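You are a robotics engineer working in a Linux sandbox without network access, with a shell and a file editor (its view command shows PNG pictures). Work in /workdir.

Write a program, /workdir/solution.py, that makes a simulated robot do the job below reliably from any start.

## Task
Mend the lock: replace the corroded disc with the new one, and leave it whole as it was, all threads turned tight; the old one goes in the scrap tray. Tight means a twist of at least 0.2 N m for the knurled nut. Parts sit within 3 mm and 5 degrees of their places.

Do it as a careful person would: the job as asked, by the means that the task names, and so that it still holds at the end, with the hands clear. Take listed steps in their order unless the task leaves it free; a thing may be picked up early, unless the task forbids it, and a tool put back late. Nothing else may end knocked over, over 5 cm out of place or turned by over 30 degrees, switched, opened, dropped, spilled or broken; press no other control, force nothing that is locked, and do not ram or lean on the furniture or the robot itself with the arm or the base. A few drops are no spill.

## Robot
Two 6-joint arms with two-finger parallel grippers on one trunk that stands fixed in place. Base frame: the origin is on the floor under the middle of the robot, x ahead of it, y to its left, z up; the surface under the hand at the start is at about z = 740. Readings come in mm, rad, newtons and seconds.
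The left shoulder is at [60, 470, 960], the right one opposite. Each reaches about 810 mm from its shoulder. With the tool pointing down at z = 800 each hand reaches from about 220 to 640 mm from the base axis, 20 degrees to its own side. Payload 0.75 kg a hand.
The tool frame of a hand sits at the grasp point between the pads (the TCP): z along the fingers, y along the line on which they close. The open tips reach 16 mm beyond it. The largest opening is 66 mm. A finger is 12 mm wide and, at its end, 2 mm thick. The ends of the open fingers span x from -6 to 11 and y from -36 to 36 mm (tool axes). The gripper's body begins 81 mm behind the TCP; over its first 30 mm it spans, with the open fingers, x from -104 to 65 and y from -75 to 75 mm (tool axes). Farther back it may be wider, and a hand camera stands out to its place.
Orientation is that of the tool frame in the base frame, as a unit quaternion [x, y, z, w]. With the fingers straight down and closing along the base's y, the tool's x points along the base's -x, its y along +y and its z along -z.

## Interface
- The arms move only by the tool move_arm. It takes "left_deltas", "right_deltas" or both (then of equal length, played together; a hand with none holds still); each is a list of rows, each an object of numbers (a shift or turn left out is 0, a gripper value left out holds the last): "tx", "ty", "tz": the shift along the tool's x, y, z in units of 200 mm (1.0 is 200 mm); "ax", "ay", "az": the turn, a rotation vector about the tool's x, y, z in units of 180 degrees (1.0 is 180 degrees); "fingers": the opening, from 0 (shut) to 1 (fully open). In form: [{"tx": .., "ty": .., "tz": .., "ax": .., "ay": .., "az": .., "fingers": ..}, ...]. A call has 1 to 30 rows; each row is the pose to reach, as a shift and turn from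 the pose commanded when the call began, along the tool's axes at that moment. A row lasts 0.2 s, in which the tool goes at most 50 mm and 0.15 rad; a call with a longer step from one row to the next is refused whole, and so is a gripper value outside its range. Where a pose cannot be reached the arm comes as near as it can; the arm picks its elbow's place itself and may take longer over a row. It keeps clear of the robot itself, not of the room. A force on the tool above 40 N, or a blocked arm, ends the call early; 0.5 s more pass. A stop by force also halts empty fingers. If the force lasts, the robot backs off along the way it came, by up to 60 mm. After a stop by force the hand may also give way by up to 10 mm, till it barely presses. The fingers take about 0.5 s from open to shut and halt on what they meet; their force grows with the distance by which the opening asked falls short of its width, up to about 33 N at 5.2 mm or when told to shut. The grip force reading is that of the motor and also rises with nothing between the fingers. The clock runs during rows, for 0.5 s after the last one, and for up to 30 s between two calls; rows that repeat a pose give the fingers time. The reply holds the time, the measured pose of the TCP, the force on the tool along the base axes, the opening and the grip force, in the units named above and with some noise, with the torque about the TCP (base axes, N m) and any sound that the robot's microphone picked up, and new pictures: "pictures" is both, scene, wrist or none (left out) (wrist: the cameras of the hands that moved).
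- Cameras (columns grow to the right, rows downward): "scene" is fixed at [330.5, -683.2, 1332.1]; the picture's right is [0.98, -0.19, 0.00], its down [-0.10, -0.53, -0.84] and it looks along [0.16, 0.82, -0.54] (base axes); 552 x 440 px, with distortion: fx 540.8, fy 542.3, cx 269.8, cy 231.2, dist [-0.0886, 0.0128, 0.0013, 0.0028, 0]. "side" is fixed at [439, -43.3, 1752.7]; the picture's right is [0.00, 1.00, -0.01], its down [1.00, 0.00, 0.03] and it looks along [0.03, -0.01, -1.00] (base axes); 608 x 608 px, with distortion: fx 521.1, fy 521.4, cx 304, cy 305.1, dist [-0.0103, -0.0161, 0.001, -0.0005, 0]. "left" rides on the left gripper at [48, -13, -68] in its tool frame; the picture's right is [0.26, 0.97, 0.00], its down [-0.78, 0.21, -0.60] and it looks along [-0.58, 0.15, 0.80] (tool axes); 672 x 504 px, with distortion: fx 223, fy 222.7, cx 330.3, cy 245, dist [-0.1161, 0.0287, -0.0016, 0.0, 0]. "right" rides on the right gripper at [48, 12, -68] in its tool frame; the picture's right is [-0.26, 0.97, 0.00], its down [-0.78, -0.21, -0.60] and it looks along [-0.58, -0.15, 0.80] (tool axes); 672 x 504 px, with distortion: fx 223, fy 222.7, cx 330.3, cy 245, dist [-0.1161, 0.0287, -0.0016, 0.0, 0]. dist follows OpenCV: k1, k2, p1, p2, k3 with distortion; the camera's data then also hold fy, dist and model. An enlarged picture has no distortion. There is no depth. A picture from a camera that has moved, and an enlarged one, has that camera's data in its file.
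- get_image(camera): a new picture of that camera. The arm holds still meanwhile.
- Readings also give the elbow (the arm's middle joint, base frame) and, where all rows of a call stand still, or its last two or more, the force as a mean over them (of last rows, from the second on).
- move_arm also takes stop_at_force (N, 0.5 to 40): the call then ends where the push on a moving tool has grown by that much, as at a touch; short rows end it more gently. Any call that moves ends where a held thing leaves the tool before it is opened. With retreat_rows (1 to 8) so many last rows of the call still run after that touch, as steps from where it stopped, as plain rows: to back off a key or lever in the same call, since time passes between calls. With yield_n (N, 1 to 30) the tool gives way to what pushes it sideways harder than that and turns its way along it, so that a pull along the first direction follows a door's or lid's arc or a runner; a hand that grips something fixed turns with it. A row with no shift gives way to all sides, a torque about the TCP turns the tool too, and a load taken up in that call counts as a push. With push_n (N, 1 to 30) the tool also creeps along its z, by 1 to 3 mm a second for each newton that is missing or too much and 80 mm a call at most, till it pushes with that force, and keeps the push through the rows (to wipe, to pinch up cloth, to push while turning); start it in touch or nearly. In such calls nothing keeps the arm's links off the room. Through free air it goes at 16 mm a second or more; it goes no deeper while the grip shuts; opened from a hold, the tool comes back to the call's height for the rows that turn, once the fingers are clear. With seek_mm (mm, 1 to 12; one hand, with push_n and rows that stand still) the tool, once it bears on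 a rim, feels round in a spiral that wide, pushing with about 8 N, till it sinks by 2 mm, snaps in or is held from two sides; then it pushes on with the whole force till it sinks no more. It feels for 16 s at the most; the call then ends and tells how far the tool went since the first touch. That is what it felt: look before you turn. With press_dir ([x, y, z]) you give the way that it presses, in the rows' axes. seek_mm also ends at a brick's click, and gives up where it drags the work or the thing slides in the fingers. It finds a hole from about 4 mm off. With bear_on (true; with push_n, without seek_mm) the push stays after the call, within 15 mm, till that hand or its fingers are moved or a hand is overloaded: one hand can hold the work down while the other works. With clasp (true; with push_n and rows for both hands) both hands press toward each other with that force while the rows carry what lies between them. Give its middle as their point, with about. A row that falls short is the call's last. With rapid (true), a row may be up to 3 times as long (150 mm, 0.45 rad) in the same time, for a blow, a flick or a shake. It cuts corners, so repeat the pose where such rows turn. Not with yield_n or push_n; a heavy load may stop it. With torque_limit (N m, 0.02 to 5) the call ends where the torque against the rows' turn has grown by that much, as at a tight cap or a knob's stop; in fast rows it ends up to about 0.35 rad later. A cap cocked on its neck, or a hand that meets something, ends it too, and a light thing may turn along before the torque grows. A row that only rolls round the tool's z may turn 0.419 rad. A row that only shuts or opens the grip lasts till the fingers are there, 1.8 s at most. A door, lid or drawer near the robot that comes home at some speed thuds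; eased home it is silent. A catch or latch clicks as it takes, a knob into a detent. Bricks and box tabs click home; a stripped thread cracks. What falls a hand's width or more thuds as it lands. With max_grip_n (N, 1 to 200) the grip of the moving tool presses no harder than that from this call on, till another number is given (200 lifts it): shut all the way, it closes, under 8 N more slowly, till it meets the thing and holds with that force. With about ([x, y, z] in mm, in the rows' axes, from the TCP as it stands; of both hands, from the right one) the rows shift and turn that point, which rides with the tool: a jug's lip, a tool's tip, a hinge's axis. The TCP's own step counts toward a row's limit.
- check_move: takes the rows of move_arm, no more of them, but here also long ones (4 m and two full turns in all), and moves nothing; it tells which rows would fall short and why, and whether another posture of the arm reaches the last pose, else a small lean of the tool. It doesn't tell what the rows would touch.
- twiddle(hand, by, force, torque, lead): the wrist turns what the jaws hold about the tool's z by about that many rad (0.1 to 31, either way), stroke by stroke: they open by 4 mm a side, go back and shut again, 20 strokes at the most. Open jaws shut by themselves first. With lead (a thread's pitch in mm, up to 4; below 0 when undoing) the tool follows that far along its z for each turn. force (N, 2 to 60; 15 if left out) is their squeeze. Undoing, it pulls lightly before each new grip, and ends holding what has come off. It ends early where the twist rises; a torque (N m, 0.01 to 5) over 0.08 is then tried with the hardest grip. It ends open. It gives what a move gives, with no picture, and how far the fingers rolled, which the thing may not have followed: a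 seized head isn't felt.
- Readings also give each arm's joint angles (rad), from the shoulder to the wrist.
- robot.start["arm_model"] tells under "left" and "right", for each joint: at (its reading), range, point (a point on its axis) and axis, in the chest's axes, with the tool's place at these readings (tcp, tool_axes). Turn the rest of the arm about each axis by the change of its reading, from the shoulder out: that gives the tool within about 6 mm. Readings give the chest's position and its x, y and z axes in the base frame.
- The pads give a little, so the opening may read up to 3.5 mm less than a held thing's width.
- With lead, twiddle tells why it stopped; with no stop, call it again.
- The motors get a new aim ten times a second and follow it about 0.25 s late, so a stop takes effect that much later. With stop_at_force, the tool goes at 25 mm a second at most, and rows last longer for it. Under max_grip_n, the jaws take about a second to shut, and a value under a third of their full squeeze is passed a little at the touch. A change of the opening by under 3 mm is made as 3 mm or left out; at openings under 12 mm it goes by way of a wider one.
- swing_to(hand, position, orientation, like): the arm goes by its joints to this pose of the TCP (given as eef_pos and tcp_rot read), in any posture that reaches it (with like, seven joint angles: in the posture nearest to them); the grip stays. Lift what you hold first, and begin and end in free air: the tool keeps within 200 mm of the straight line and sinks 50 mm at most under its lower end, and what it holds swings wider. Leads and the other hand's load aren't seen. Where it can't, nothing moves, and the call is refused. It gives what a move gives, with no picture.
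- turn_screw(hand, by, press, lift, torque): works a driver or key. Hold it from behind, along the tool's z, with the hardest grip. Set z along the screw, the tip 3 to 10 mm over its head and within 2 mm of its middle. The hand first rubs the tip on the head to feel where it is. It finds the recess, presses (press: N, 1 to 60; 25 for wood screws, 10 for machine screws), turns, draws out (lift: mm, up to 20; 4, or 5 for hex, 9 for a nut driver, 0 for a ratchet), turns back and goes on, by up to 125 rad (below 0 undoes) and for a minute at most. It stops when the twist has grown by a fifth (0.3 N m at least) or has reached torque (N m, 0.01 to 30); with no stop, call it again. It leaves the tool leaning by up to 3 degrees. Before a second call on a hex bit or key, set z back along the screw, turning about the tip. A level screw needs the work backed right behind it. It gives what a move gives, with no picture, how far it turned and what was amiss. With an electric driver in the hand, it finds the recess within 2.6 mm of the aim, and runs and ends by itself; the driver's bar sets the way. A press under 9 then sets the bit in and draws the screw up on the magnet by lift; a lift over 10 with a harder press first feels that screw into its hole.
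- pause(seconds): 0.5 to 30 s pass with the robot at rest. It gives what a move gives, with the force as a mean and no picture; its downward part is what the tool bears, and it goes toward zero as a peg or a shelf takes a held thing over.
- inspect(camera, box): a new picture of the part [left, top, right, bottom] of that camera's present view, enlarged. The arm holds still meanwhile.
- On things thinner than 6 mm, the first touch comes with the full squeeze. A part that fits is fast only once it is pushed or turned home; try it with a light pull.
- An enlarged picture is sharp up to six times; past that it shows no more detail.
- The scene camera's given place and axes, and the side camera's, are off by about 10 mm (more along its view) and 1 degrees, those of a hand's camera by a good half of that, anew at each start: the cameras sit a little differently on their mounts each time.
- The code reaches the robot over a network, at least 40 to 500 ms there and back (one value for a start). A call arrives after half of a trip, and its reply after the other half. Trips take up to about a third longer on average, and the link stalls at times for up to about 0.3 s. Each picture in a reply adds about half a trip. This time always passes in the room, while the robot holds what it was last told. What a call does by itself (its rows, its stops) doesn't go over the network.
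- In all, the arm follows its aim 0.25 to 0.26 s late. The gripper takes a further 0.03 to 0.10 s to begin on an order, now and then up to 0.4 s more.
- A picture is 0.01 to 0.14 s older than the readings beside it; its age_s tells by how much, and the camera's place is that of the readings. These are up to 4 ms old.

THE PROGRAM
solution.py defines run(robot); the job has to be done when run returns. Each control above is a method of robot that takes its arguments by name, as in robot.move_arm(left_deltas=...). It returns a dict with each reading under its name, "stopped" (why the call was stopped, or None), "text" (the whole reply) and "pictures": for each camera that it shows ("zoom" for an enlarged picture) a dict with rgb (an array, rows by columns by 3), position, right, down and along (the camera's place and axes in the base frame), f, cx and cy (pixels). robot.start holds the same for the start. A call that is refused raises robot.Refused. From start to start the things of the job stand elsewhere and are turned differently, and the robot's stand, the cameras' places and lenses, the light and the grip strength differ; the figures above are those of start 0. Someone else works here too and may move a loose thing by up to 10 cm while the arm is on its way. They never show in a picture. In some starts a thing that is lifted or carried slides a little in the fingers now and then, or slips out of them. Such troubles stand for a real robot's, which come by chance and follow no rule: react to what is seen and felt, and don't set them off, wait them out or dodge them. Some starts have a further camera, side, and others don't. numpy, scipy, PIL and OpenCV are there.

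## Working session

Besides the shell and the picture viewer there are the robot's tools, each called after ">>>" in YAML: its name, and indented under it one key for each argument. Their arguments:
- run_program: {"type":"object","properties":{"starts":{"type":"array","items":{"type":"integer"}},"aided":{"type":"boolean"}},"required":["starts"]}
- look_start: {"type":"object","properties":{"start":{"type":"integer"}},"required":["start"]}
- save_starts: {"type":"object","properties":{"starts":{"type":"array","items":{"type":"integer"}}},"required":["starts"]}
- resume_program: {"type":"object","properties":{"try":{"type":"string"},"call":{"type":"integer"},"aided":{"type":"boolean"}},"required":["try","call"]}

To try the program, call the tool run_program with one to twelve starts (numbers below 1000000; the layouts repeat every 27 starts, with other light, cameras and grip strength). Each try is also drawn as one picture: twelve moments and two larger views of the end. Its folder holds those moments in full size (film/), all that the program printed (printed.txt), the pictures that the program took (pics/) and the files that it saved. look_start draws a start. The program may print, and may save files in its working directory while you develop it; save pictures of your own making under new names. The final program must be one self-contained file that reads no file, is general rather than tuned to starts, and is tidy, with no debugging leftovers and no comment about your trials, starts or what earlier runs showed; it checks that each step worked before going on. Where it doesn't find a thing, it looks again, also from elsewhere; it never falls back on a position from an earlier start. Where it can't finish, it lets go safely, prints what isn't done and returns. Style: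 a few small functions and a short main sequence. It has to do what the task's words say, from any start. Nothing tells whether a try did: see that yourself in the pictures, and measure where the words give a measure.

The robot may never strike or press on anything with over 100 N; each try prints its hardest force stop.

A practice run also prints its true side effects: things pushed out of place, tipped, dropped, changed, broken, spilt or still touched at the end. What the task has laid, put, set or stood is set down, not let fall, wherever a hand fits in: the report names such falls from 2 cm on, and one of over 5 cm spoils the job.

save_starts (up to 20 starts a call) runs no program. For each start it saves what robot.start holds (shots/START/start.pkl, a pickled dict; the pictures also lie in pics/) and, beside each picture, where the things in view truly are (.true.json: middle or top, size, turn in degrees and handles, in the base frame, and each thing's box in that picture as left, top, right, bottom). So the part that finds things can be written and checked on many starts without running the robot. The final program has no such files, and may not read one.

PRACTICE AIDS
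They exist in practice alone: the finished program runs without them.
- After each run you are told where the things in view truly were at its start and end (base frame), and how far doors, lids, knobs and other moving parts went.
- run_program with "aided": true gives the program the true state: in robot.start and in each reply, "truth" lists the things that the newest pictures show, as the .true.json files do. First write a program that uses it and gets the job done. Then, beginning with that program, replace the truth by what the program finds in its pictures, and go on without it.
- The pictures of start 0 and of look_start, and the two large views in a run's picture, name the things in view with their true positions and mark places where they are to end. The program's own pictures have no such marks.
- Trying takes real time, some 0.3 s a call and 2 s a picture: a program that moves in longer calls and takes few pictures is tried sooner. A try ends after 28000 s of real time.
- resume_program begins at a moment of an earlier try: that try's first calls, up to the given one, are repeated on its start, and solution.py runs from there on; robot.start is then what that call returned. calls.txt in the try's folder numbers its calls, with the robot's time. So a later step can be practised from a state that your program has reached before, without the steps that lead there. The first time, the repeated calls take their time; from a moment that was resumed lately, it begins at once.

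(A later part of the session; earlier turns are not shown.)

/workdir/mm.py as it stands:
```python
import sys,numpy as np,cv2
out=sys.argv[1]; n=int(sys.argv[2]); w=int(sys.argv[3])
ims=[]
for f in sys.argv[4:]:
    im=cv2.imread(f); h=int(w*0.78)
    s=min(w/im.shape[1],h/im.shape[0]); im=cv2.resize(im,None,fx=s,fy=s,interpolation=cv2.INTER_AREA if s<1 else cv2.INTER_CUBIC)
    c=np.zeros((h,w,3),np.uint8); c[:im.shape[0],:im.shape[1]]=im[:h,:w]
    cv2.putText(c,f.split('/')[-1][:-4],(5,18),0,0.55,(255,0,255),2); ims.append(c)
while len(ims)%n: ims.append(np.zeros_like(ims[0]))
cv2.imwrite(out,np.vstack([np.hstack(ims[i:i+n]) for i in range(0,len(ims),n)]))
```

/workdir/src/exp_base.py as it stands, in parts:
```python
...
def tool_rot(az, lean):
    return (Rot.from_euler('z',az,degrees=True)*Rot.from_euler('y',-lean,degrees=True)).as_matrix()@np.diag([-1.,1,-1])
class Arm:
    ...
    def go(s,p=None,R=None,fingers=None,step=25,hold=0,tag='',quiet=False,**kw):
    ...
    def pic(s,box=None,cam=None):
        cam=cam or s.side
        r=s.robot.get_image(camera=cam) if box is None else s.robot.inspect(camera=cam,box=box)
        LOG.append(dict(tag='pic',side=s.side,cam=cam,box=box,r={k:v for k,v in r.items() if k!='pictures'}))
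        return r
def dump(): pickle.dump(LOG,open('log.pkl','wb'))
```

```bash
cd /workdir; ls runs/005_start0 runs/005_start0/pics; head -110 runs/005_start0/printed.txt | cut -c1-260; python3 mm.py v/a.png 3 600 runs/005_start0/pics/00[1-9]_*.png
```

```text
runs/005_start0:
calls.txt
film
film.png
log.pkl
pics
printed.txt
solution.py

runs/005_start0/pics:
000_left.json
000_left.png
000_right.json
000_right.png
000_scene.json
000_scene.png
000_side.json
000_side.png
011_left.json
011_left.png
012_zoom.json
012_zoom.png
102_left.json
102_left.png
103_zoom.json
103_zoom.png
104_zoom.json
104_zoom.png
105_zoom.json
105_zoom.png
106_zoom.json
106_zoom.png
 right t 2.1 p [ 330.  -247.5  995.4] p-c [ 0.   2.5 -4.6] rot-c [-0.17  0.79 -0.01] F [4.6 2.4 2. ] T [-0.1   0.06  0.02] w 65.9 0.1 q [0.686, 0.0, 0.0, 1.787, 0.007, 1.367, -0.016] 
 left t 4.9 p [462.8  50.4 902.2] p-c [-4.2  1.4  2.2] rot-c [0.26 0.42 0.18] F [-6.2  6.4 -0.3] T [ 0.11  0.06 -0.02] w 65.9 0.1 q [0.805, 0.737, 0.0, 0.984, 0.002, 1.222, 0.003] 
time: 4.9
left_eef_pos: [462.8, 50.4, 902.2]
left_tcp_rot: [0.387, 0.916, -0.04, 0.092]
left_force: [-6.2, 6.4, -0.3]
left_torque: [0.11, 0.06, -0.02]
left_grip_width: 65.9
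left_grip_force: 0.1
left_joint angles: [0.805, 0.737, 0.0, 0.984, 0.002, 1.222, 0.003]
left_elbow: [229.9, 292.9, 1142.0]
right_eef_pos: [329.6, -248.4, 995.0]
right_tcp_rot: [-0.343, 0.939, 0.001, -0.007]
right_force: [3.8, 3.3, 1.0]
right_torque: [-0.11, 0.01, -0.01]
right_grip_width: 65.9
right_grip_force: 0.0
right_joint angles: [0.684, -0.002, 0.0, 1.792, 0.007, 1.365, -0.017]
right_elbow: [106.0, -433.0, 1260.2]
left joints allow a turn about the tool's z of: [2.967, -2.967]
chest position: [-0.1, -0.1, 960.0]
chest axes: [[1.0, 0.0, 0.0], [0.0, 1.0, 0.0], [0.0, 0.0, 1.0]]
 left t 6.5 p [464.   49.6 902.2] p-c [-3.   0.6  2.2] rot-c [0.23 0.31 0.08] F [-5.5  5.8  0. ] T [ 0.06  0.07 -0.04] w 65.9 0.1 q [0.805, 0.738, 0.0, 0.979, 0.002, 1.222, 0.002] 
 left t 7.5 p [466.9  48.3 900.1] p-c [-3.1 -0.1  2.3] rot-c [0.11 0.39 0.15] F [-5.2  6.1 -0.8] T [0.06 0.03 0.01] w 65.9 0.0 q [0.803, 0.747, 0.0, 0.97, 0.002, 1.215, 0.0] 
 left t 8.6 p [467.3  48.1 900.2] p-c [-2.8 -1.   2.5] rot-c [-0.05  0.37  0.23] F [-6.1  5.1  0.2] T [0.07 0.08 0.01] w 65.9 0.1 q [0.803, 0.749, 0.0, 0.969, 0.002, 1.215, 0.0] 
 left t 9.7 p [468.6  47.4 900.5] p-c [-1.2 -2.6  3. ] rot-c [-0.41 -0.21 -0.07] F [0.9 0.6 1.3] T [ 0.03  0.11 -0.01] w 65.9 0.1 q [0.803, 0.749, 0.0, 0.969, -0.002, 1.206, -0.007] 
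 left t 10.7 p [466.9  49.7 899.8] p-c [-1.3 -1.9  2.8] rot-c [-0.06  0.03 -0.24] F [-2.   3.   0.4] T [-0.11 -0.05 -0.03] w 65.9 0.1 q [0.803, 0.749, 0.0, 0.969, -0.002, 1.222, -0.003] 
 left t 11.7 p [467.1  49.4 899.7] p-c [-1.2 -1.5  2.5] rot-c [ 0.14  0.23 -0.26] F [-1.4  0.9  1.6] T [ 0.11  0.07 -0.05] w 65.9 0.1 q [0.801, 0.749, 0.0, 0.969, 0.0, 1.22, -0.002] 
taken
dict_keys(['stopped', 'text', 'taken', 'truth', 'pictures'])
2.22 times; it has an f, cx and cy of its own
dict_keys(['stopped', 'text', '2.22 times; it has an f, cx and cy of its own', 'truth', 'pictures'])
axis 0
1 [ 0.8  1.  -0.5] [ 2.3  1.9 -2.8] [0.14 0.1  0.09] [-1.3  1.1  0.2]
1 [ 0.9  1.  -0.5] [ 3.3  1.9 -2.8] [0.14 0.1  0.09] [-3.9  4.1  0.4]
1 [ 2.2  1.8 -0.6] [ 4.3  1.9 -2.8] [0.12 0.12 0.34] [-4.8  4.4 -1.3]
1 [ 3.3  1.3 -0.1] [ 5.3  1.9 -2.8] [0.02 0.16 0.33] [-6.8  6.8 -1.3]
1 [4.7 0.5 0.1] [ 6.3  1.9 -2.8] [0.02 0.16 0.33] [-6.9  6.5 -0.5]
1 [5.7 1.7 0.2] [ 7.3  1.9 -2.8] [0.02 0.16 0.33] [-5.5  6.3 -1.2]
1 [ 6.9  1.4 -0.6] [ 8.3  1.9 -2.8] [0.02 0.16 0.33] [-7.1  5.8 -1.3]
1 [ 8.2  0.8 -0.4] [ 9.3  1.9 -2.8] [0.02 0.16 0.33] [-7.   5.9 -1.2]
-1 [ 8.4  0.8 -0.4] [ 8.3  1.9 -2.8] [-0.03  0.06  0.34] [-0.1 -0.5  0.9]
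-1 [ 8.1  0.8 -1. ] [ 7.3  1.9 -2.8] [0.02 0.16 0.33] [ 2.8 -3.2  1.1]
-1 [ 8.1  0.8 -1.5] [ 6.3  1.9 -2.8] [0.02 0.16 0.33] [ 2.9 -3.2  1.2]
-1 [ 7.2  2.3 -4.6] [ 5.3  1.9 -2.8] [0.21 0.33 0.33] [ 3.5 -2.7  1.2]
-1 [ 5.7  2.3 -6.6] [ 4.3  1.9 -2.8] [0.45 0.6  0.33] [ 4.6 -4.   1.2]
-1 [ 5.6  2.4 -6.8] [ 3.3  1.9 -2.8] [0.45 0.6  0.33] [ 4.2 -3.2  1.4]
-1 [ 3.9  2.5 -9.6] [ 2.3  1.9 -2.8] [0.6  0.66 0.34] [ 4.4 -4.2  0.5]
-1 [  2.8   2.9 -12.1] [ 1.3  1.9 -2.8] [0.69 0.88 0.37] [ 5.4 -4.2  0.9]
-1 [  1.5   3.1 -13.3] [ 0.3  1.9 -2.8] [0.84 0.94 0.38] [ 6.1 -6.1  0.7]
-1 [  0.    2.4 -14.2] [-0.7  1.9 -2.8] [0.93 1.15 0.37] [ 6.1 -6.3  0.7]
-1 [ -1.5   2.8 -16.6] [-1.7  1.9 -2.8] [1.12 1.32 0.37] [ 6.1 -5.9  0.2]
-1 [ -2.3   3.3 -18.4] [-2.7  1.9 -2.8] [1.17 1.42 0.37] [ 7.  -5.7 -0.1]
1 [ -2.5   3.4 -18.4] [-1.7  1.9 -2.8] [1.17 1.42 0.37] [ 6.2 -6.4  0.1]
1 [ -2.5   3.3 -18.3] [-0.7  1.9 -2.8] [1.17 1.42 0.37] [ 1.7 -2.2 -0.6]
1 [ -2.5   3.3 -17.9] [ 0.3  1.9 -2.8] [1.12 1.32 0.37] [-1.   1.5 -1.9]
1 [ -1.6   2.4 -15.6] [ 1.3  1.9 -2.8] [0.93 1.15 0.37] [-2.8  3.  -2.4]
axis 1
1 [ -1.4   2.4 -15.2] [ 1.3  2.9 -2.8] [0.93 1.15 0.37] [ 1.  -1.1 -1.3]
1 [ -0.7   3.2 -15. ] [ 1.3  3.9 -2.8] [0.93 1.15 0.37] [ 2.9 -3.4 -0.7]
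1 [ -0.3   3.8 -15.9] [ 1.3  4.9 -2.8] [1.04 1.11 0.38] [ 5.4 -6.   0.1]
1 [ -0.5   4.6 -16.6] [ 1.3  5.9 -2.8] [1.08 1.21 0.38] [ 5.9 -6.1  1.2]
1 [ -0.6   5.7 -18.3] [ 1.3  6.9 -2.8] [1.23 1.27 0.38] [ 5.7 -6.6  0.1]
1 [ -1.1   7.5 -20.9] [ 1.3  7.9 -2.8] [1.42 1.44 0.38] [ 7.1 -7.6 -0.6]
1 [ -0.6   8.9 -22. ] [ 1.3  8.9 -2.8] [1.47 1.54 0.38] [ 7.  -6.9  0. ]
1 [ -1.1   9.7 -21.6] [ 1.3  9.9 -2.8] [1.47 1.54 0.38] [ 6.4 -7.2 -0.8]
-1 [ -1.1   9.8 -21.5] [ 1.3  8.9 -2.8] [1.47 1.54 0.38] [ 4.3 -4.4 -0.6]
-1 [ -0.8   9.7 -21. ] [ 1.3  7.9 -2.8] [1.47 1.54 0.38] [-2.   1.5 -2.2]
-1 [ -1.    9.6 -20.6] [ 1.3  6.9 -2.8] [1.42 1.44 0.38] [-1.5  1.  -2.4]
-1 [ -0.4   8.9 -18.7] [ 1.3  5.9 -2.8] [1.23 1.27 0.38] [-1.7  2.  -3. ]
-1 [  0.7   7.3 -15. ] [ 1.3  4.9 -2.8] [1.04 1.11 0.38] [-2.6  3.2 -1.9]
-1 [  0.5   5.7 -12.9] [ 1.3  3.9 -2.8] [0.84 0.94 0.38] [-3.5  3.5 -0.9]
-1 [  0.6   5.4 -12.5] [ 1.3  2.9 -2.8] [0.84 0.94 0.38] [-3.7  3.9 -1.9]
-1 [ 1.3  4.3 -9.5] [ 1.3  1.9 -2.8] [0.65 0.78 0.38] [-4.2  4.9 -1.8]
-1 [ 0.9  2.6 -7.8] [ 1.3  0.9 -2.8] [0.49 0.7  0.33] [-4.7  4.7 -1.3]
-1 [ 1.7  2.1 -5.1] [ 1.3 -0.1 -2.8] [0.3  0.54 0.33] [-5.2  5.7 -2.3]
-1 [ 1.4  0.4 -2.7] [ 1.3 -1.1 -2.8] [0.25 0.43 0.33] [-5.5  6.8 -1.1]
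-1 [ 1.7 -0.7 -1.4] [ 1.3 -2.1 -2.8] [0.06 0.27 0.33] [-5.6  6.8 -1.8]
1 [ 1.7 -0.8 -1.3] [ 1.3 -1.1 -2.8] [0.06 0.27 0.33] [-0.2 -0.3  1.5]
1 [ 1.7 -0.9 -1.5] [ 1.3 -0.1 -2.8] [0.06 0.27 0.33] [ 1.9 -2.4  2.5]
1 [ 1.3 -0.5 -2.1] [ 1.3  0.9 -2.8] [0.11 0.37 0.32] [ 2.9 -3.   0.1]
1 [ 0.6 -0.1 -4.2] [ 1.3  1.9 -2.8] [0.25 0.43 0.33] [ 3.7 -3.6  0.8]
axis 2
1 [ 0.6  0.3 -5. ] [ 1.3  1.9 -1.8] [0.3  0.54 0.33] [ 2.5 -2.3  0.9]
1 [ 0.5  0.4 -5.1] [ 1.3  1.9 -0.8] [0.3  0.54 0.33] [-1.1  1.1 -0.9]
1 [ 0.3  0.7 -5.1] [1.3 1.9 0.2] [0.34 0.64 0.32] [-1.9  1.1 -1.2]
1 [-0.3  1.2 -5. ] [1.3 1.9 1.2] [0.49 0.7  0.33] [-3.5  3.1 -1.3]
1 [-0.5  1.6 -4.7] [1.3 1.9 2.2] [0.69 0.88 0.37] [-4.7  4.4 -1.1]
1 [-0.2  1.5 -4.4] [1.3 1.9 3.2] [0.54 0.82 0.37] [-2.3  2.5 -1.8]
1 [-0.5  1.8 -4.2] [1.3 1.9 4.2] [0.69 0.88 0.37] [-3.5  2.3 -1.2]
1 [-0.6  1.9 -3.9] [1.3 1.9 5.2] [0.74 0.99 0.37] [-3.1  2.9 -1.5]
-1 [-0.3  1.7 -3.2] [1.3 1.9 4.2] [0.69 0.88 0.37] [-4.9  4.8 -2.2]
-1 [-0.2  1.7 -3. ] [1.3 1.9 3.2] [0.54 0.82 0.37] [ 2.3 -1.6  0.9]
-1 [-0.1  1.7 -2.9] [1.3 1.9 2.2] [0.54 0.82 0.37] [-1.2  1.1 -0.9]
-1 [ 0.1  1.4 -2.9] [1.3 1.9 1.2] [0.54 0.81 0.32] [0.4 0.2 0.9]
-1 [ 0.5  1.  -2.8] [1.3 1.9 0.2] [0.34 0.64 0.32] [ 1.6 -2.4  1.8]
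-1 [ 1.2  0.5 -2.7] [ 1.3  1.9 -0.8] [0.3  0.54 0.33] [ 3.6 -4.   1.3]
-1 [ 1.3  0.6 -2.9] [ 1.3  1.9 -1.8] [0.3  0.54 0.33] [ 1.8 -1.9  1.4]
-1 [ 1.8  0.  -2.9] [ 1.3  1.9 -2.8] [0.11 0.37 0.32] [ 2.7 -2.5  1.2]
-1 [ 1.9 -0.1 -3.4] [ 1.3  1.9 -3.8] [0.06 0.27 0.33] [ 3.1 -2.7  2.5]
-1 [ 1.4  0.4 -5.2] [ 1.3  1.9 -4.8] [0.11 0.37 0.32] [ 3.2 -3.2  0.8]
-1 [ 1.4  0.3 -5.6] [ 1.3  1.9 -5.8] [0.11 0.37 0.32] [ 2.9 -2.8  1.2]
-1 [ 1.8  0.2 -6.3] [ 1.3  1.9 -6.8] [0.06 0.27 0.33] [ 2.3 -3.4  1.8]
1 [ 0.9  1.  -7.8] [ 1.3  1.9 -5.8] [0.15 0.48 0.32] [ 1.6 -1.   0.2]
1 [ 0.8  1.1 -7.9] [ 1.3  1.9 -4.8] [0.25 0.43 0.33] [-1.3  0.5 -1. ]
1 [ 0.5  1.4 -7.8] [ 1.3  1.9 -3.8] [0.3  0.54 0.33] [-2.7  2.3  0.2]
1 [ 0.6  1.4 -7.7] [ 1.3  1.9 -2.8] [0.3  0.54 0.33] [-2.1  1.  -0.5]
 left t 85.5 p [469.8  48.4 856.3] p-c [ 1.5 -2.5  9.1] rot-c [-0.44 -0.13  0.2 ] F [ 1.5 -1.1  2.3] T [0.05 0.05 0.01] w 65.9 0.0 q [0.799, 0.791, 0.0, 1.04, 0.002, 1.094, 0.002] 
 left t 86.5 p [467.5  49.5 849. ] p-c [ 2.  -2.   8.1] rot-c [-0.71 -0.35  0.49] F [ 1.9 -2.2  0.8] T [0.03 0.09 0.02] w 65.9 0.0 q [0.801, 0.791, 0.0, 1.065, 0.0, 1.072, 0.002] 
 left t 87.5 p [466.   50.8 846.7] p-c [ 1.  -0.2  4.8] rot-c [-0.31 -0.24  0.5 ] F [-5.   5.6  0.3] T [-0.05 -0.08 -0.01] w 65.9 0.0 q [0.803, 0.794, 0.0, 1.066, -0.003, 1.079, 0.0] [ WARN:0@0.037] global loadsave.cpp:275 findDecoder imread_('runs/005_start0/pics/00[1-9]_*.png'): can't open/read file: check file path/integrity
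Traceback (most recent call last):
  File "/workdir/mm.py", line 6, in <module>
    s=min(w/im.shape[1],h/im.shape[0]); im=cv2.resize(im,None,fx=s,fy=s,interpolation=cv2.INTER_AREA if s<1 else cv2.INTER_CUBIC)
            ^^^^^^^^
AttributeError: 'NoneType' object has no attribute 'shape'
```

View /workdir/v/a.png

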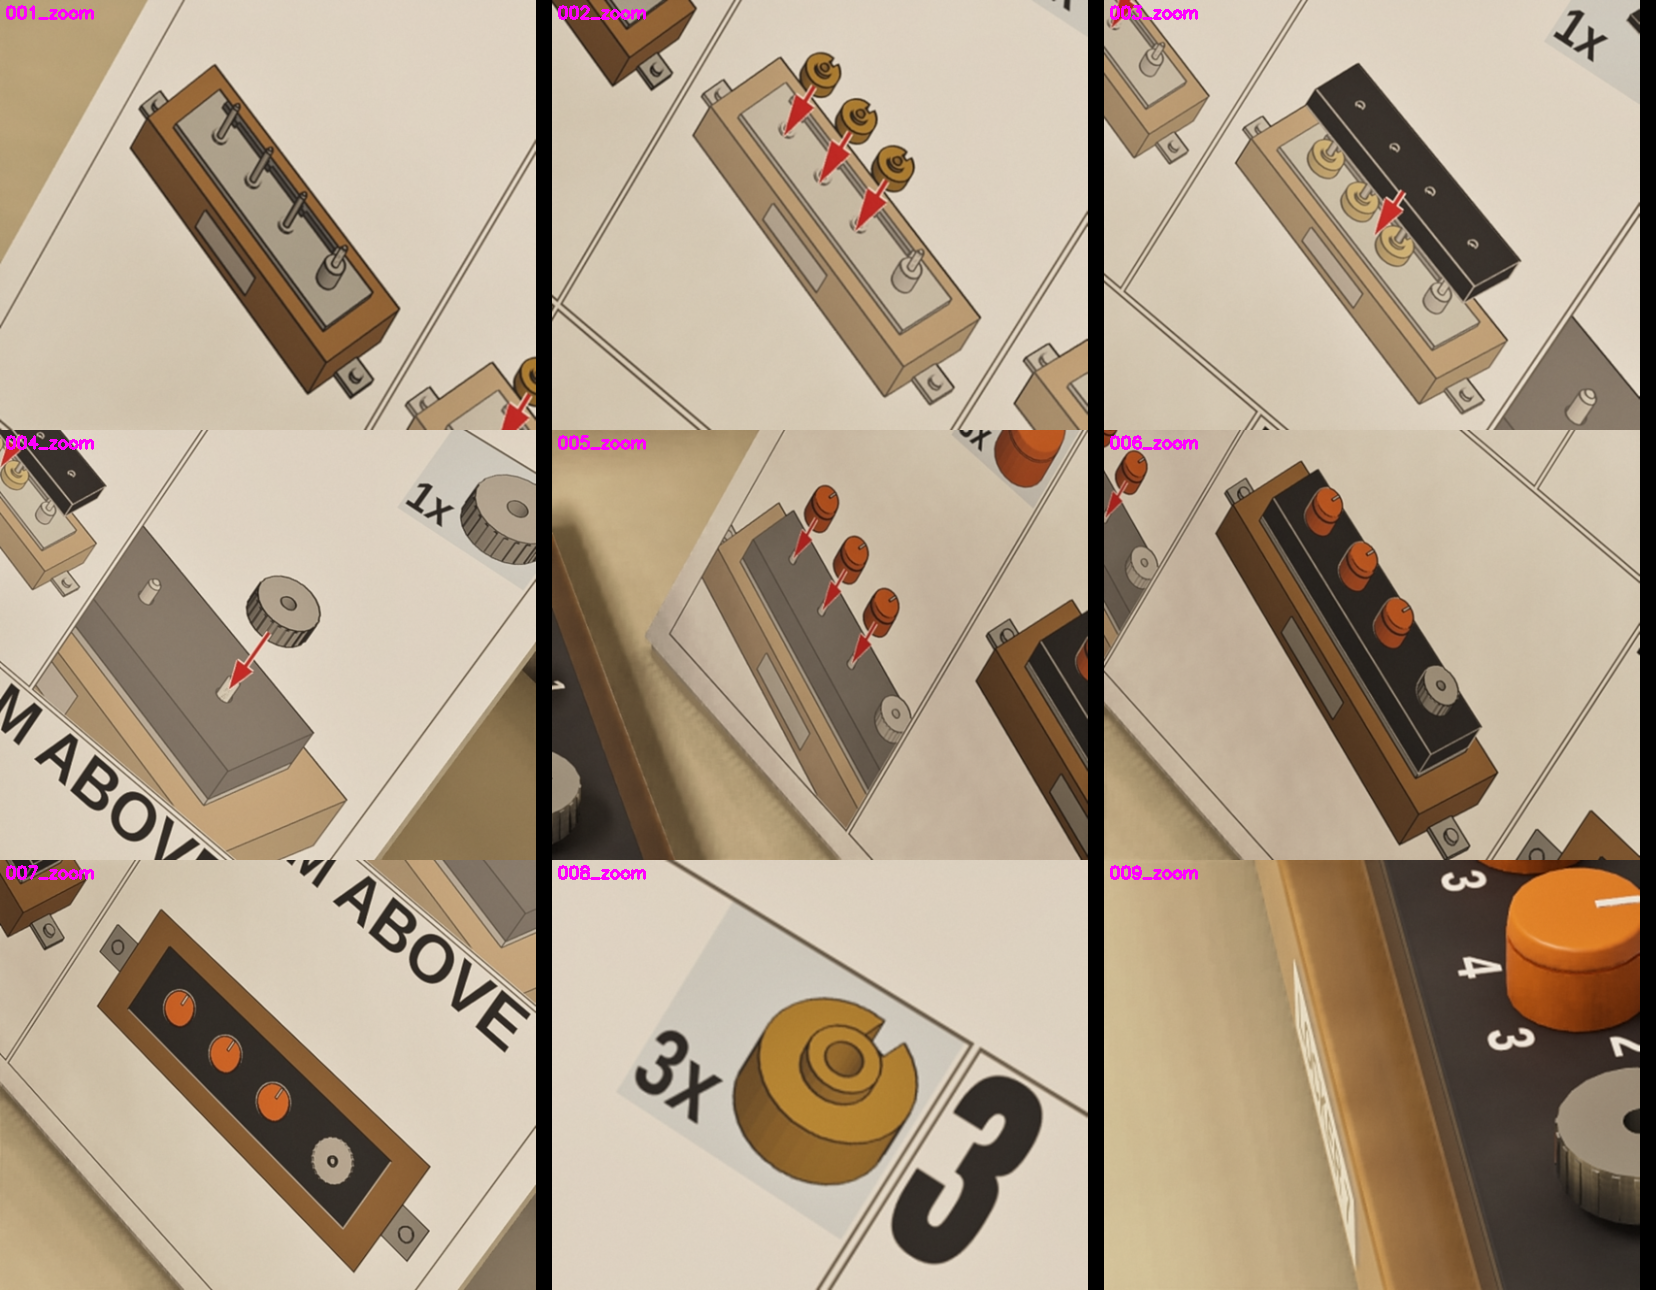

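```bash
cd /workdir; python3 mm.py v/a.png 3 560 runs/005_start0/pics/01*.png runs/005_start0/pics/10[2346]*.png; cat runs/005_start0/pics/10[23]*.json
```

```text
{"position": [415.0, 83.5, 904.2], "right": [0.5279, 0.8477, -0.0518], "down": [0.5914, -0.3231, 0.7388], "along": [0.6097, -0.4206, -0.6718], "f": 223.0, "cx": 330.3, "cy": 245.0, "fy": 222.7, "dist": [-0.1161, 0.0287, -0.0016, 0.0, 0], "model": "radial", "age_s": 0.023}{"position": [415.0, 83.5, 904.3], "right": [0.5279, 0.8477, -0.0519], "down": [0.5913, -0.3229, 0.739], "along": [0.6097, -0.4207, -0.6717], "f": 495.3, "cx": 310.8, "cy": 301.6, "age_s": 0.044}
```

View /workdir/v/a.png

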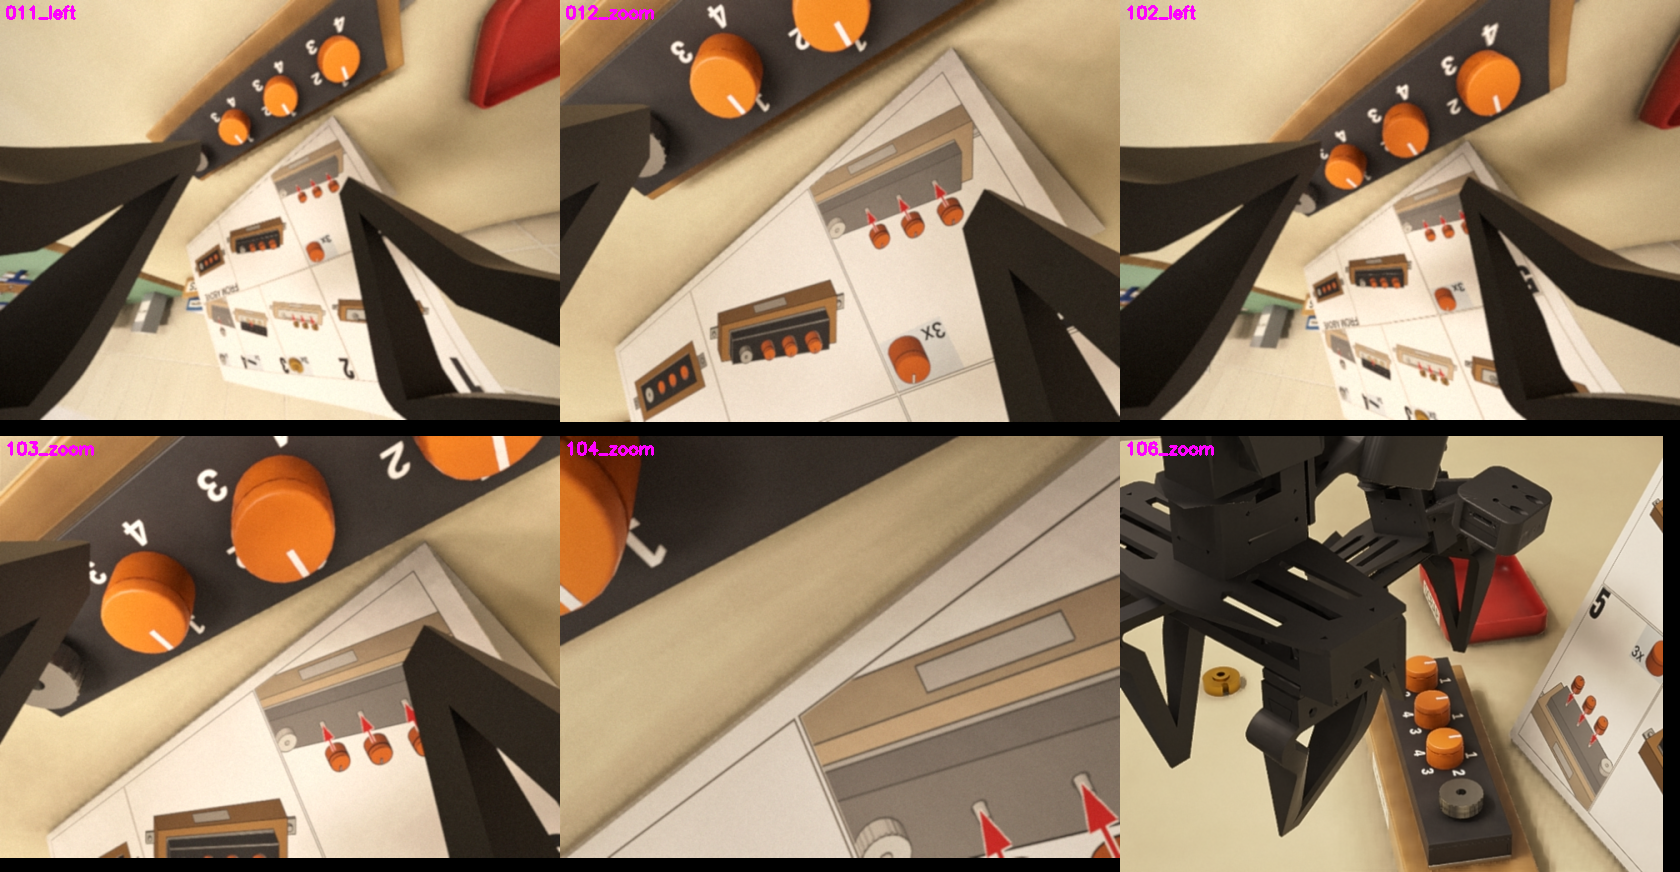

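```bash
cd /workdir; cat > kin.py <<'E'
import numpy as np,pickle
from scipy.spatial.transform import Rotation as Rot
np.set_printoptions(precision=2, suppress=True, linewidth=170)
J=[0,1,3,4,5,6]
class Kin:
    def __init__(s,m,chest=(0,0,960)):
        s.at=np.array(m['at'])[J]; s.pt=np.array(m['point'])[J]+chest; ax=np.array(m['axis'])[J]; s.ax=ax/np.linalg.norm(ax,axis=1)[:,None]
        s.p0=np.array(m['tcp'])+chest; s.R0=Rot.from_matrix(np.array(m['tool_axes']).T).as_matrix()
    def fk(s,q,jac=False):
        R,t=np.eye(3),np.zeros(3); A=[];P=[]
        for a,p,d in zip(s.ax,s.pt,q-s.at):
            A.append(R@a);P.append(R@p+t)
            Q=Rot.from_rotvec(a*d).as_matrix(); t=t+R@(p-Q@p); R=R@Q
        p=R@s.p0+t
        if jac:
            A=np.array(A); return p,R@s.R0,np.vstack([np.cross(A,p-np.array(P)).T,A.T])
        return p,R@s.R0
    def ik(s,p,R,q):
        q=np.array(q,float)
        for i in range(30):
            p1,R1,Jm=s.fk(q,True); e=np.r_[p-p1,Rot.from_matrix(R@R1.T).as_rotvec()]
            d=np.linalg.solve(Jm,e); q+=d*min(1,0.3/np.abs(d).max())
            if np.abs(d).max()<1e-7: break
        return q
E
cat > an1.py <<'E'
from kin import *
import matplotlib; matplotlib.use('Agg'); import matplotlib.pyplot as plt
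L=pickle.load(open('runs/005_start0/log.pkl','rb'))
K=Kin(L[0]['r']['arm_model']['left'])
Q=[];C=[];E=[]
for e in L:
    if e['side']!='left' or e['tag']=='pic' or e['cp'] is None: continue
    r=e['r']; q=np.array(r['left_joint angles'])[J]; p,R=K.fk(q)
    E.append(p-r['left_eef_pos']); Q.append(K.ik(np.array(r['left_eef_pos']),Rot.from_quat(r['left_tcp_rot']).as_matrix(),q)*0+q); C.append(K.ik(e['cp'],e['cR'],q))
Q,C,E=map(np.array,(Q,C,E)); print(E.mean(0),E.std(0))
f,a=plt.subplots(6,1,figsize=(14,12))
for i in range(6): a[i].plot(Q[:,i]*1e3,'.-');a[i].plot(C[:,i]*1e3,'.-');a[i].grid()
plt.tight_layout();plt.savefig('v/a.png',dpi=80)
print(K.fk(Q[10],True)[2])
E
python3 an1.py
```

```text
Traceback (most recent call last):
  File "/workdir/an1.py", line 2, in <module>
    import matplotlib; matplotlib.use('Agg'); import matplotlib.pyplot as plt
    ^^^^^^^^^^^^^^^^^
ModuleNotFoundError: No module named 'matplotlib'
```

```bash
cd /workdir; cat > plot.py <<'E'
import numpy as np,cv2
def plot(fn,panels,W=1300,H=170):
    out=[]
    for title,series in panels:
        im=np.full((H,W,3),255,np.uint8); lo=min(np.min(s) for s in series); hi=max(np.max(s) for s in series)+1e-9
        n=max(len(s) for s in series)
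        for k in range(0,n,10): x=int(50+k*(W-60)/max(n-1,1)); cv2.line(im,(x,0),(x,H),(230,230,230)); cv2.putText(im,str(k),(x,H-2),0,0.3,(0,0,0))
        for s,c in zip(series,[(255,0,0),(0,120,255),(0,160,0),(0,0,200),(150,0,150),(0,0,0)]):
            P=np.c_[50+np.arange(len(s))*(W-60)/max(n-1,1),H-12-(np.array(s)-lo)/(hi-lo)*(H-24)].astype(np.int32)
            cv2.polylines(im,[P],False,c,1,cv2.LINE_AA)
            for p in P: cv2.circle(im,tuple(int(v) for v in p),2,c,-1)
        cv2.putText(im,f'{hi:.1f}',(0,14),0,0.4,(0,0,0));cv2.putText(im,f'{lo:.1f}',(0,H-10),0,0.4,(0,0,0));cv2.putText(im,title,(0,H//2),0,0.45,(0,0,0))
        cv2.line(im,(0,H-1),(W,H-1),(0,0,0)); out.append(im)
    cv2.imwrite(fn,np.vstack(out))
E
sed -i '/matplotlib/d;/^f,a=/d;/^for i in range(6): a/d;/^plt/d' an1.py; cat >> an1.py <<'E'
from plot import plot
plot('v/a.png',[(f'j{i}',[Q[:,i]*1e3,C[:,i]*1e3]) for i in range(6)])
E
python3 an1.py
```

```text
[ 0.04 -0.02  0.03] [0.31 0.28 0.46]
[[-419.71  -42.64 -166.79 -134.12 -136.93    0.12]
 [-410.36   43.55  170.35 -131.4   139.67    0.09]
 [  -0.   -586.99 -337.84    0.45  -40.85    0.  ]
 [   0.      0.71    0.71   -0.69    0.71   -0.14]
 [   0.      0.7     0.7     0.71    0.7     0.15]
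 [  -1.      0.     -0.      0.14   -0.      0.98]]
```

View /workdir/v/a.png

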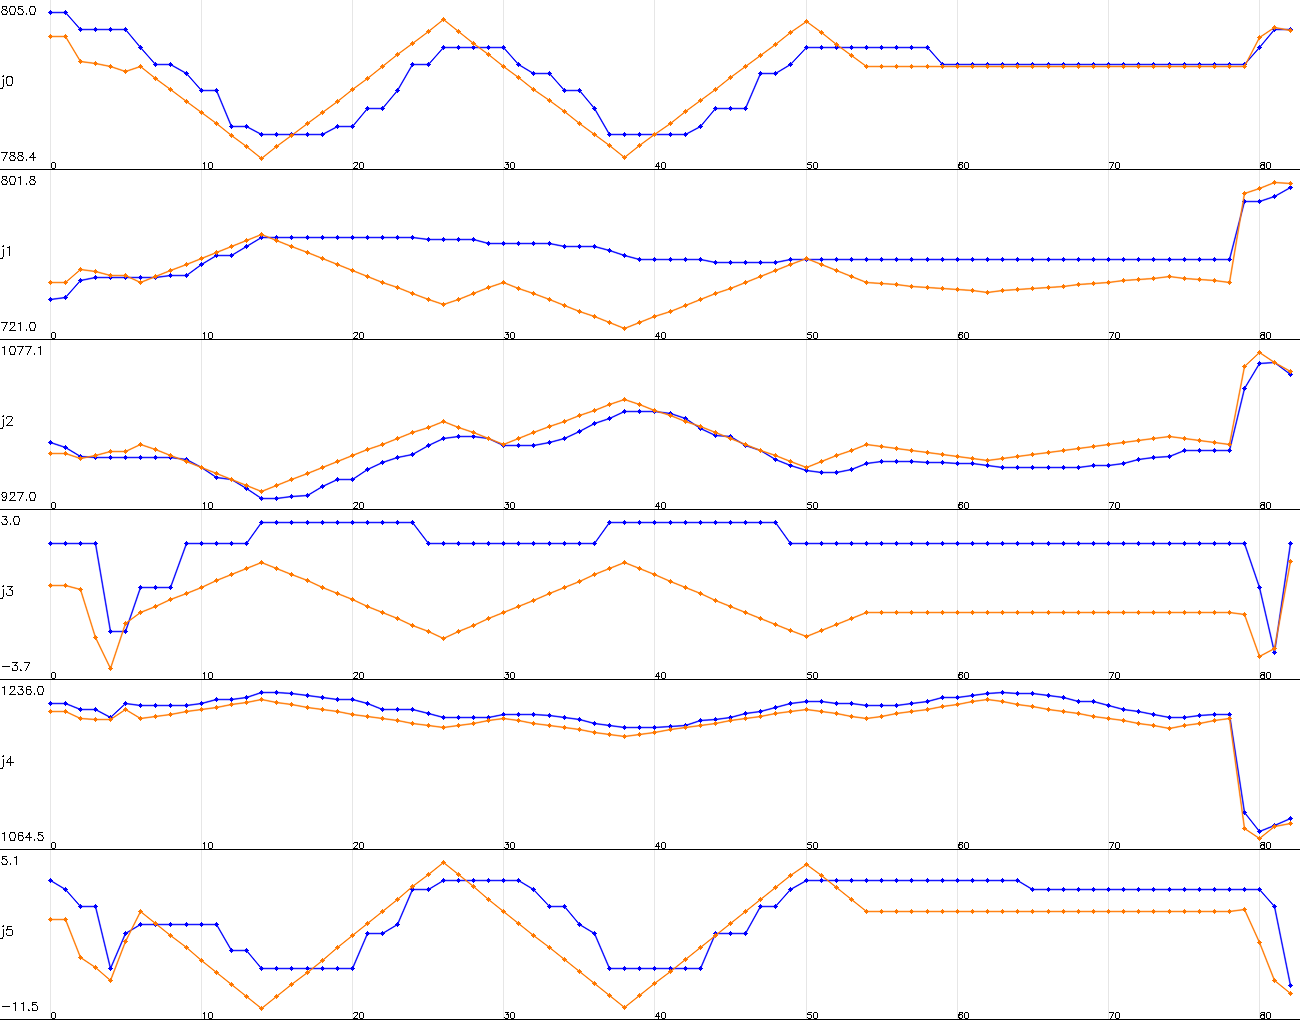

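```bash
cd /workdir; cat > an2.py <<'E'
from kin import *
from plot import plot
L=pickle.load(open('runs/005_start0/log.pkl','rb'))
K=Kin(L[0]['r']['arm_model']['left'])
D=[];T=[]
for e in L:
    if e['side']!='left' or e['tag']=='pic' or e['cp'] is None: continue
    r=e['r']; q=np.array(r['left_joint angles'])[J]; p,R,Jm=K.fk(q,True)
    Jm[:3]/=1000
    T.append(Jm.T@np.r_[r['left_force'],r['left_torque']]); D.append(K.ik(e['cp'],e['cR'],q)-q)
D,T=np.array(D),np.array(T)
for i in range(6): print(i,np.polyfit(D[:,i],T[:,i],1),np.corrcoef(D[:,i],T[:,i])[0,1],T[:,i].min(),T[:,i].max())
plot('v/a.png',[(f'j{i}',[-T[:,i],D[:,i]*[200,60,60,30,30,30][i]]) for i in range(6)],H=140)
import cv2
out=[]
for c in ('left','right'):
    M=np.mean([pickle.load(open(f'shots/{s}/start.pkl','rb'))['pictures'][c]['rgb'].max(2)<70 for s in range(27)],0)
    out.append((M*255).astype(np.uint8))
cv2.imwrite('v/b.png',np.hstack(out))
for s in range(0,27,3):
    d=pickle.load(open(f'shots/{s}/start.pkl','rb'))
    for c in ('left','right'):
        p=d['pictures'][c]; R=Rot.from_quat(d[c+'_tcp_rot']).as_matrix()
        print(s,c,R.T@(p['position']-d[c+'_eef_pos']),np.round(R.T@p['along'],3).tolist(),np.round(R.T@p['right'],3).tolist(),p['f'],p['fy'],p['cx'],p['cy'],list(map(float,p['dist'])),p['rgb'].shape,d[c+'_grip_width'])
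E
python3 an2.py
```

```text
0 [-42.38  -0.  ] -0.38482151387189434 -0.6297236266880895 0.541238257334939
1 [12.44  0.27] 0.17445130444287246 -1.6160406433684278 1.8373117885108379
2 [-166.29    1.79] -0.8315683886270973 -2.4136918258541646 2.6189371060642253
3 [0.47 0.01] 0.006056838806240913 -0.17223773748758592 0.19713582725363388
4 [154.62   1.62] 0.5423755822406902 -1.898275289143017 1.8781427431897062
5 [-1.81 -0.  ] -0.2174457821807782 -0.05436451624274691 0.04732114354822725
0 left [ 47.94 -13.22 -67.95] [-0.576, 0.154, 0.803] [0.256, 0.967, -0.001] 223.0 222.7 330.3 245.0 [-0.1161, 0.0287, -0.0016, 0.0, 0.0] (504, 672, 3) 65.9
0 right [ 47.74  13.69 -67.39] [-0.576, -0.151, 0.804] [-0.256, 0.967, -0.001] 223.0 222.7 330.3 245.0 [-0.1161, 0.0287, -0.0016, 0.0, 0.0] (504, 672, 3) 65.9
3 left [ 47.94 -12.39 -67.79] [-0.576, 0.154, 0.803] [0.257, 0.967, -0.001] 223.0 222.7 330.3 245.0 [-0.1161, 0.0287, -0.0016, 0.0, 0.0] (504, 672, 3) 65.9
3 right [ 46.95  13.42 -67.57] [-0.579, -0.152, 0.801] [-0.256, 0.967, -0.002] 223.0 222.7 330.3 245.0 [-0.1161, 0.0287, -0.0016, 0.0, 0.0] (504, 672, 3) 65.9
6 left [ 46.79 -12.76 -67.97] [-0.576, 0.153, 0.803] [0.256, 0.967, -0.0] 223.0 222.7 330.3 245.0 [-0.1161, 0.0287, -0.0016, 0.0, 0.0] (504, 672, 3) 66.0
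6 right [ 48.62  12.29 -67.46] [-0.576, -0.153, 0.803] [-0.257, 0.966, -0.001] 223.0 222.7 330.3 245.0 [-0.1161, 0.0287, -0.0016, 0.0, 0.0] (504, 672, 3) 66.0
9 left [ 46.74 -12.26 -67.53] [-0.577, 0.153, 0.802] [0.254, 0.967, -0.002] 223.0 222.7 330.3 245.0 [-0.1161, 0.0287, -0.0016, 0.0, 0.0] (504, 672, 3) 66.0
9 right [ 48.18  11.92 -67.63] [-0.575, -0.153, 0.804] [-0.257, 0.967, 0.001] 223.0 222.7 330.3 245.0 [-0.1161, 0.0287, -0.0016, 0.0, 0.0] (504, 672, 3) 66.0
12 left [ 47.52 -11.82 -67.54] [-0.576, 0.154, 0.803] [0.258, 0.966, -0.0] 223.0 222.7 330.3 245.0 [-0.1161, 0.0287, -0.0016, 0.0, 0.0] (504, 672, 3) 66.0
12 right [ 47.02  11.98 -67.37] [-0.577, -0.151, 0.803] [-0.254, 0.967, -0.0] 223.0 222.7 330.3 245.0 [-0.1161, 0.0287, -0.0016, 0.0, 0.0] (504, 672, 3) 66.0
15 left [ 47.68 -13.36 -67.74] [-0.576, 0.153, 0.803] [0.255, 0.967, -0.001] 223.0 222.7 330.3 245.0 [-0.1161, 0.0287, -0.0016, 0.0, 0.0] (504, 672, 3) 65.9
15 right [ 48.04  13.96 -67.43] [-0.577, -0.153, 0.802] [-0.255, 0.967, 0.0] 223.0 222.7 330.3 245.0 [-0.1161, 0.0287, -0.0016, 0.0, 0.0] (504, 672, 3) 65.9
18 left [ 47.68 -13.15 -67.62] [-0.578, 0.154, 0.802] [0.257, 0.966, -0.001] 223.0 222.7 330.3 245.0 [-0.1161, 0.0287, -0.0016, 0.0, 0.0] (504, 672, 3) 66.0
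18 right [ 48.38  13.39 -67.28] [-0.577, -0.152, 0.802] [-0.256, 0.967, -0.0] 223.0 222.7 330.3 245.0 [-0.1161, 0.0287, -0.0016, 0.0, 0.0] (504, 672, 3) 66.0
21 left [ 47.23 -11.92 -67.78] [-0.577, 0.152, 0.803] [0.257, 0.966, 0.001] 223.0 222.7 330.3 245.0 [-0.1161, 0.0287, -0.0016, 0.0, 0.0] (504, 672, 3) 66.0
21 right [ 46.95  11.48 -67.28] [-0.577, -0.153, 0.802] [-0.257, 0.966, -0.001] 223.0 222.7 330.3 245.0 [-0.1161, 0.0287, -0.0016, 0.0, 0.0] (504, 672, 3) 66.0
24 left [ 48.04 -12.62 -67.75] [-0.576, 0.152, 0.803] [0.256, 0.967, 0.001] 223.0 222.7 330.3 245.0 [-0.1161, 0.0287, -0.0016, 0.0, 0.0] (504, 672, 3) 65.9
24 right [ 46.68  13.21 -67.76] [-0.575, -0.154, 0.804] [-0.257, 0.966, 0.001] 223.0 222.7 330.3 245.0 [-0.1161, 0.0287, -0.0016, 0.0, 0.0] (504, 672, 3) 65.9
```

View /workdir/v/a.png

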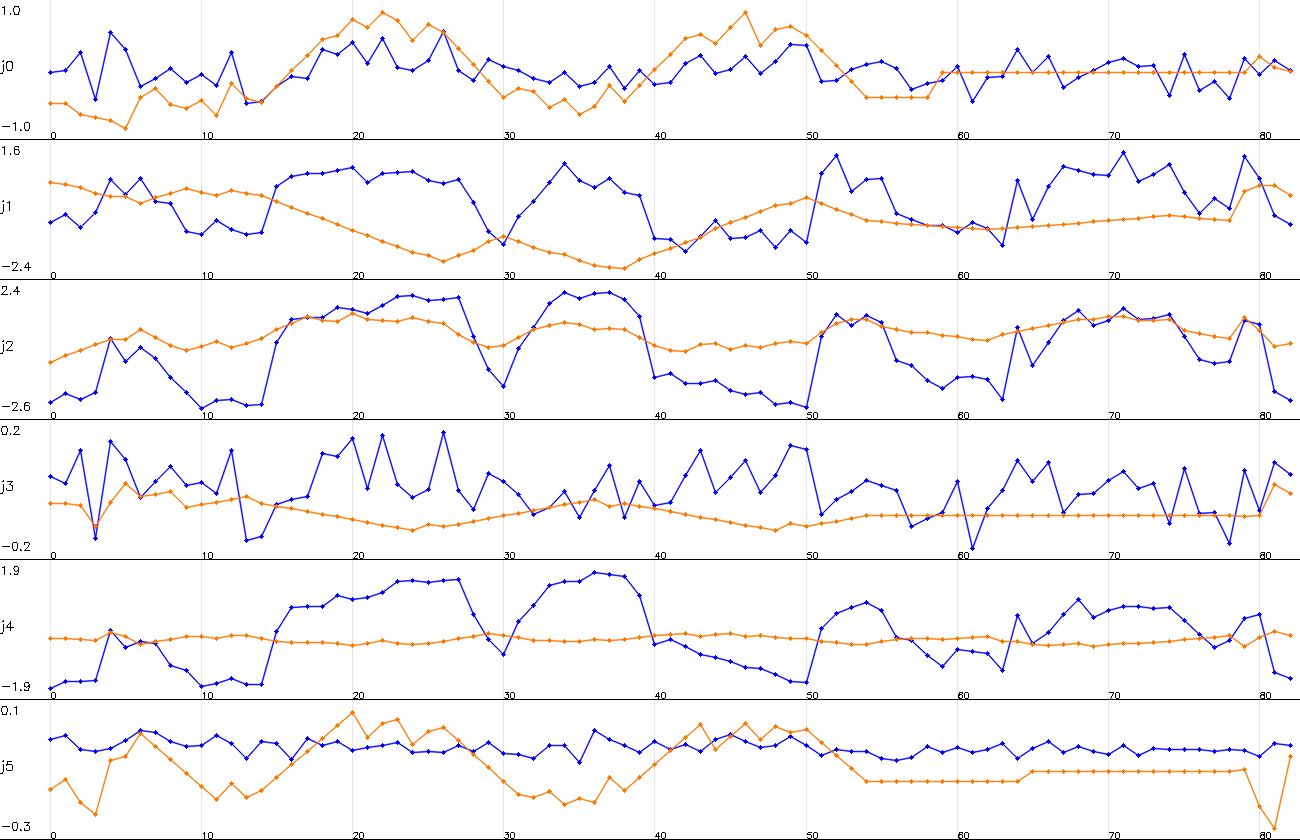

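View /workdir/v/b.png

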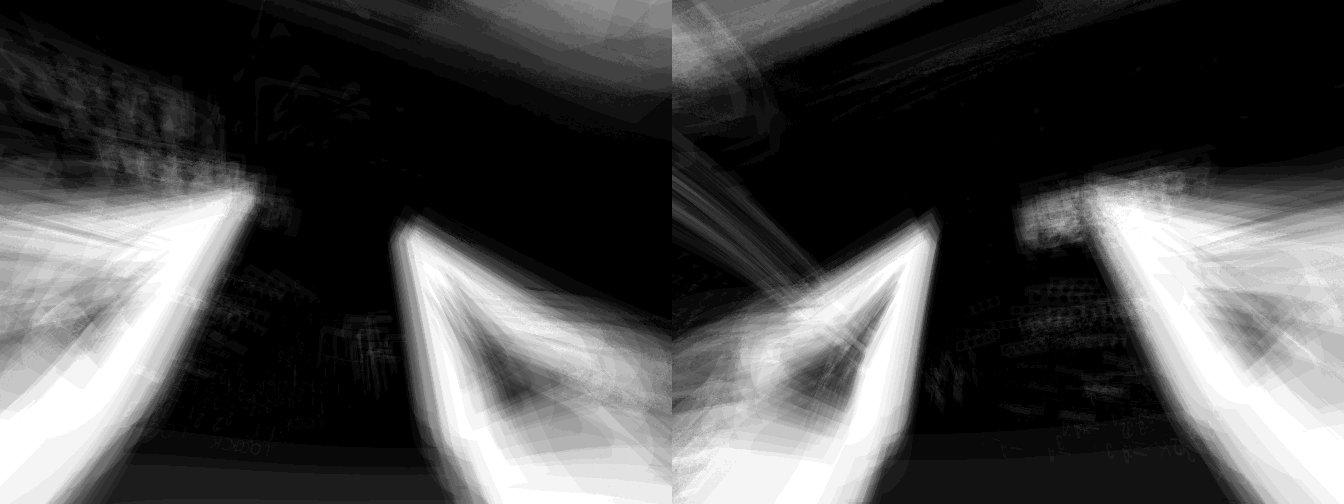

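```bash
cd /workdir; cat > src/e2.py <<'E'
def run(robot):
    L,Rr=Arm(robot,'left'),Arm(robot,'right')
    Rr.go([330,-330,950],tool_rot(30,0))
    L.go([300,260,830],tool_rot(-30,0))
    for A in (L,Rr):
        for f in (1,0.7,0.4,0):
            A.go(fingers=f,hold=3)
            A.pic(); A.pic([210,120,460,308])
        A.go(fingers=1,hold=2)
    L.pic([215,160,295,220]); L.pic([375,195,455,255])
    L.go([330,230,950])
    for az,lean,p in ((-46,10,[467,49,900]),(-46,5,[490,20,950]),(0,0,[467,60,900]),(-90,8,[467,40,880]),(-20,0,[440,80,870]),(-60,10,[467,3,850])):
        L.go(p,tool_rot(az,lean),hold=2); L.pic(); L.pic([150,20,510,290])
    L.go([330,250,950],tool_rot(-30,0))
    for az,lean,p in ((46,10,[467,-52,900]),(46,8,[490,-20,950]),(0,5,[467,-30,900]),(90,12,[467,0,880]),(45,0,[467,-52,850])):
        Rr.go(p,tool_rot(az,lean),hold=2); Rr.pic(); Rr.pic([150,20,510,290])
    Rr.go([330,-330,950],tool_rot(30,0))
    L.pic([260,260,420,340],'side'); L.pic([215,230,325,370],'scene')
    dump()
E
cat src/exp_base.py src/e2.py > solution.py
```

```text
(no output)
```

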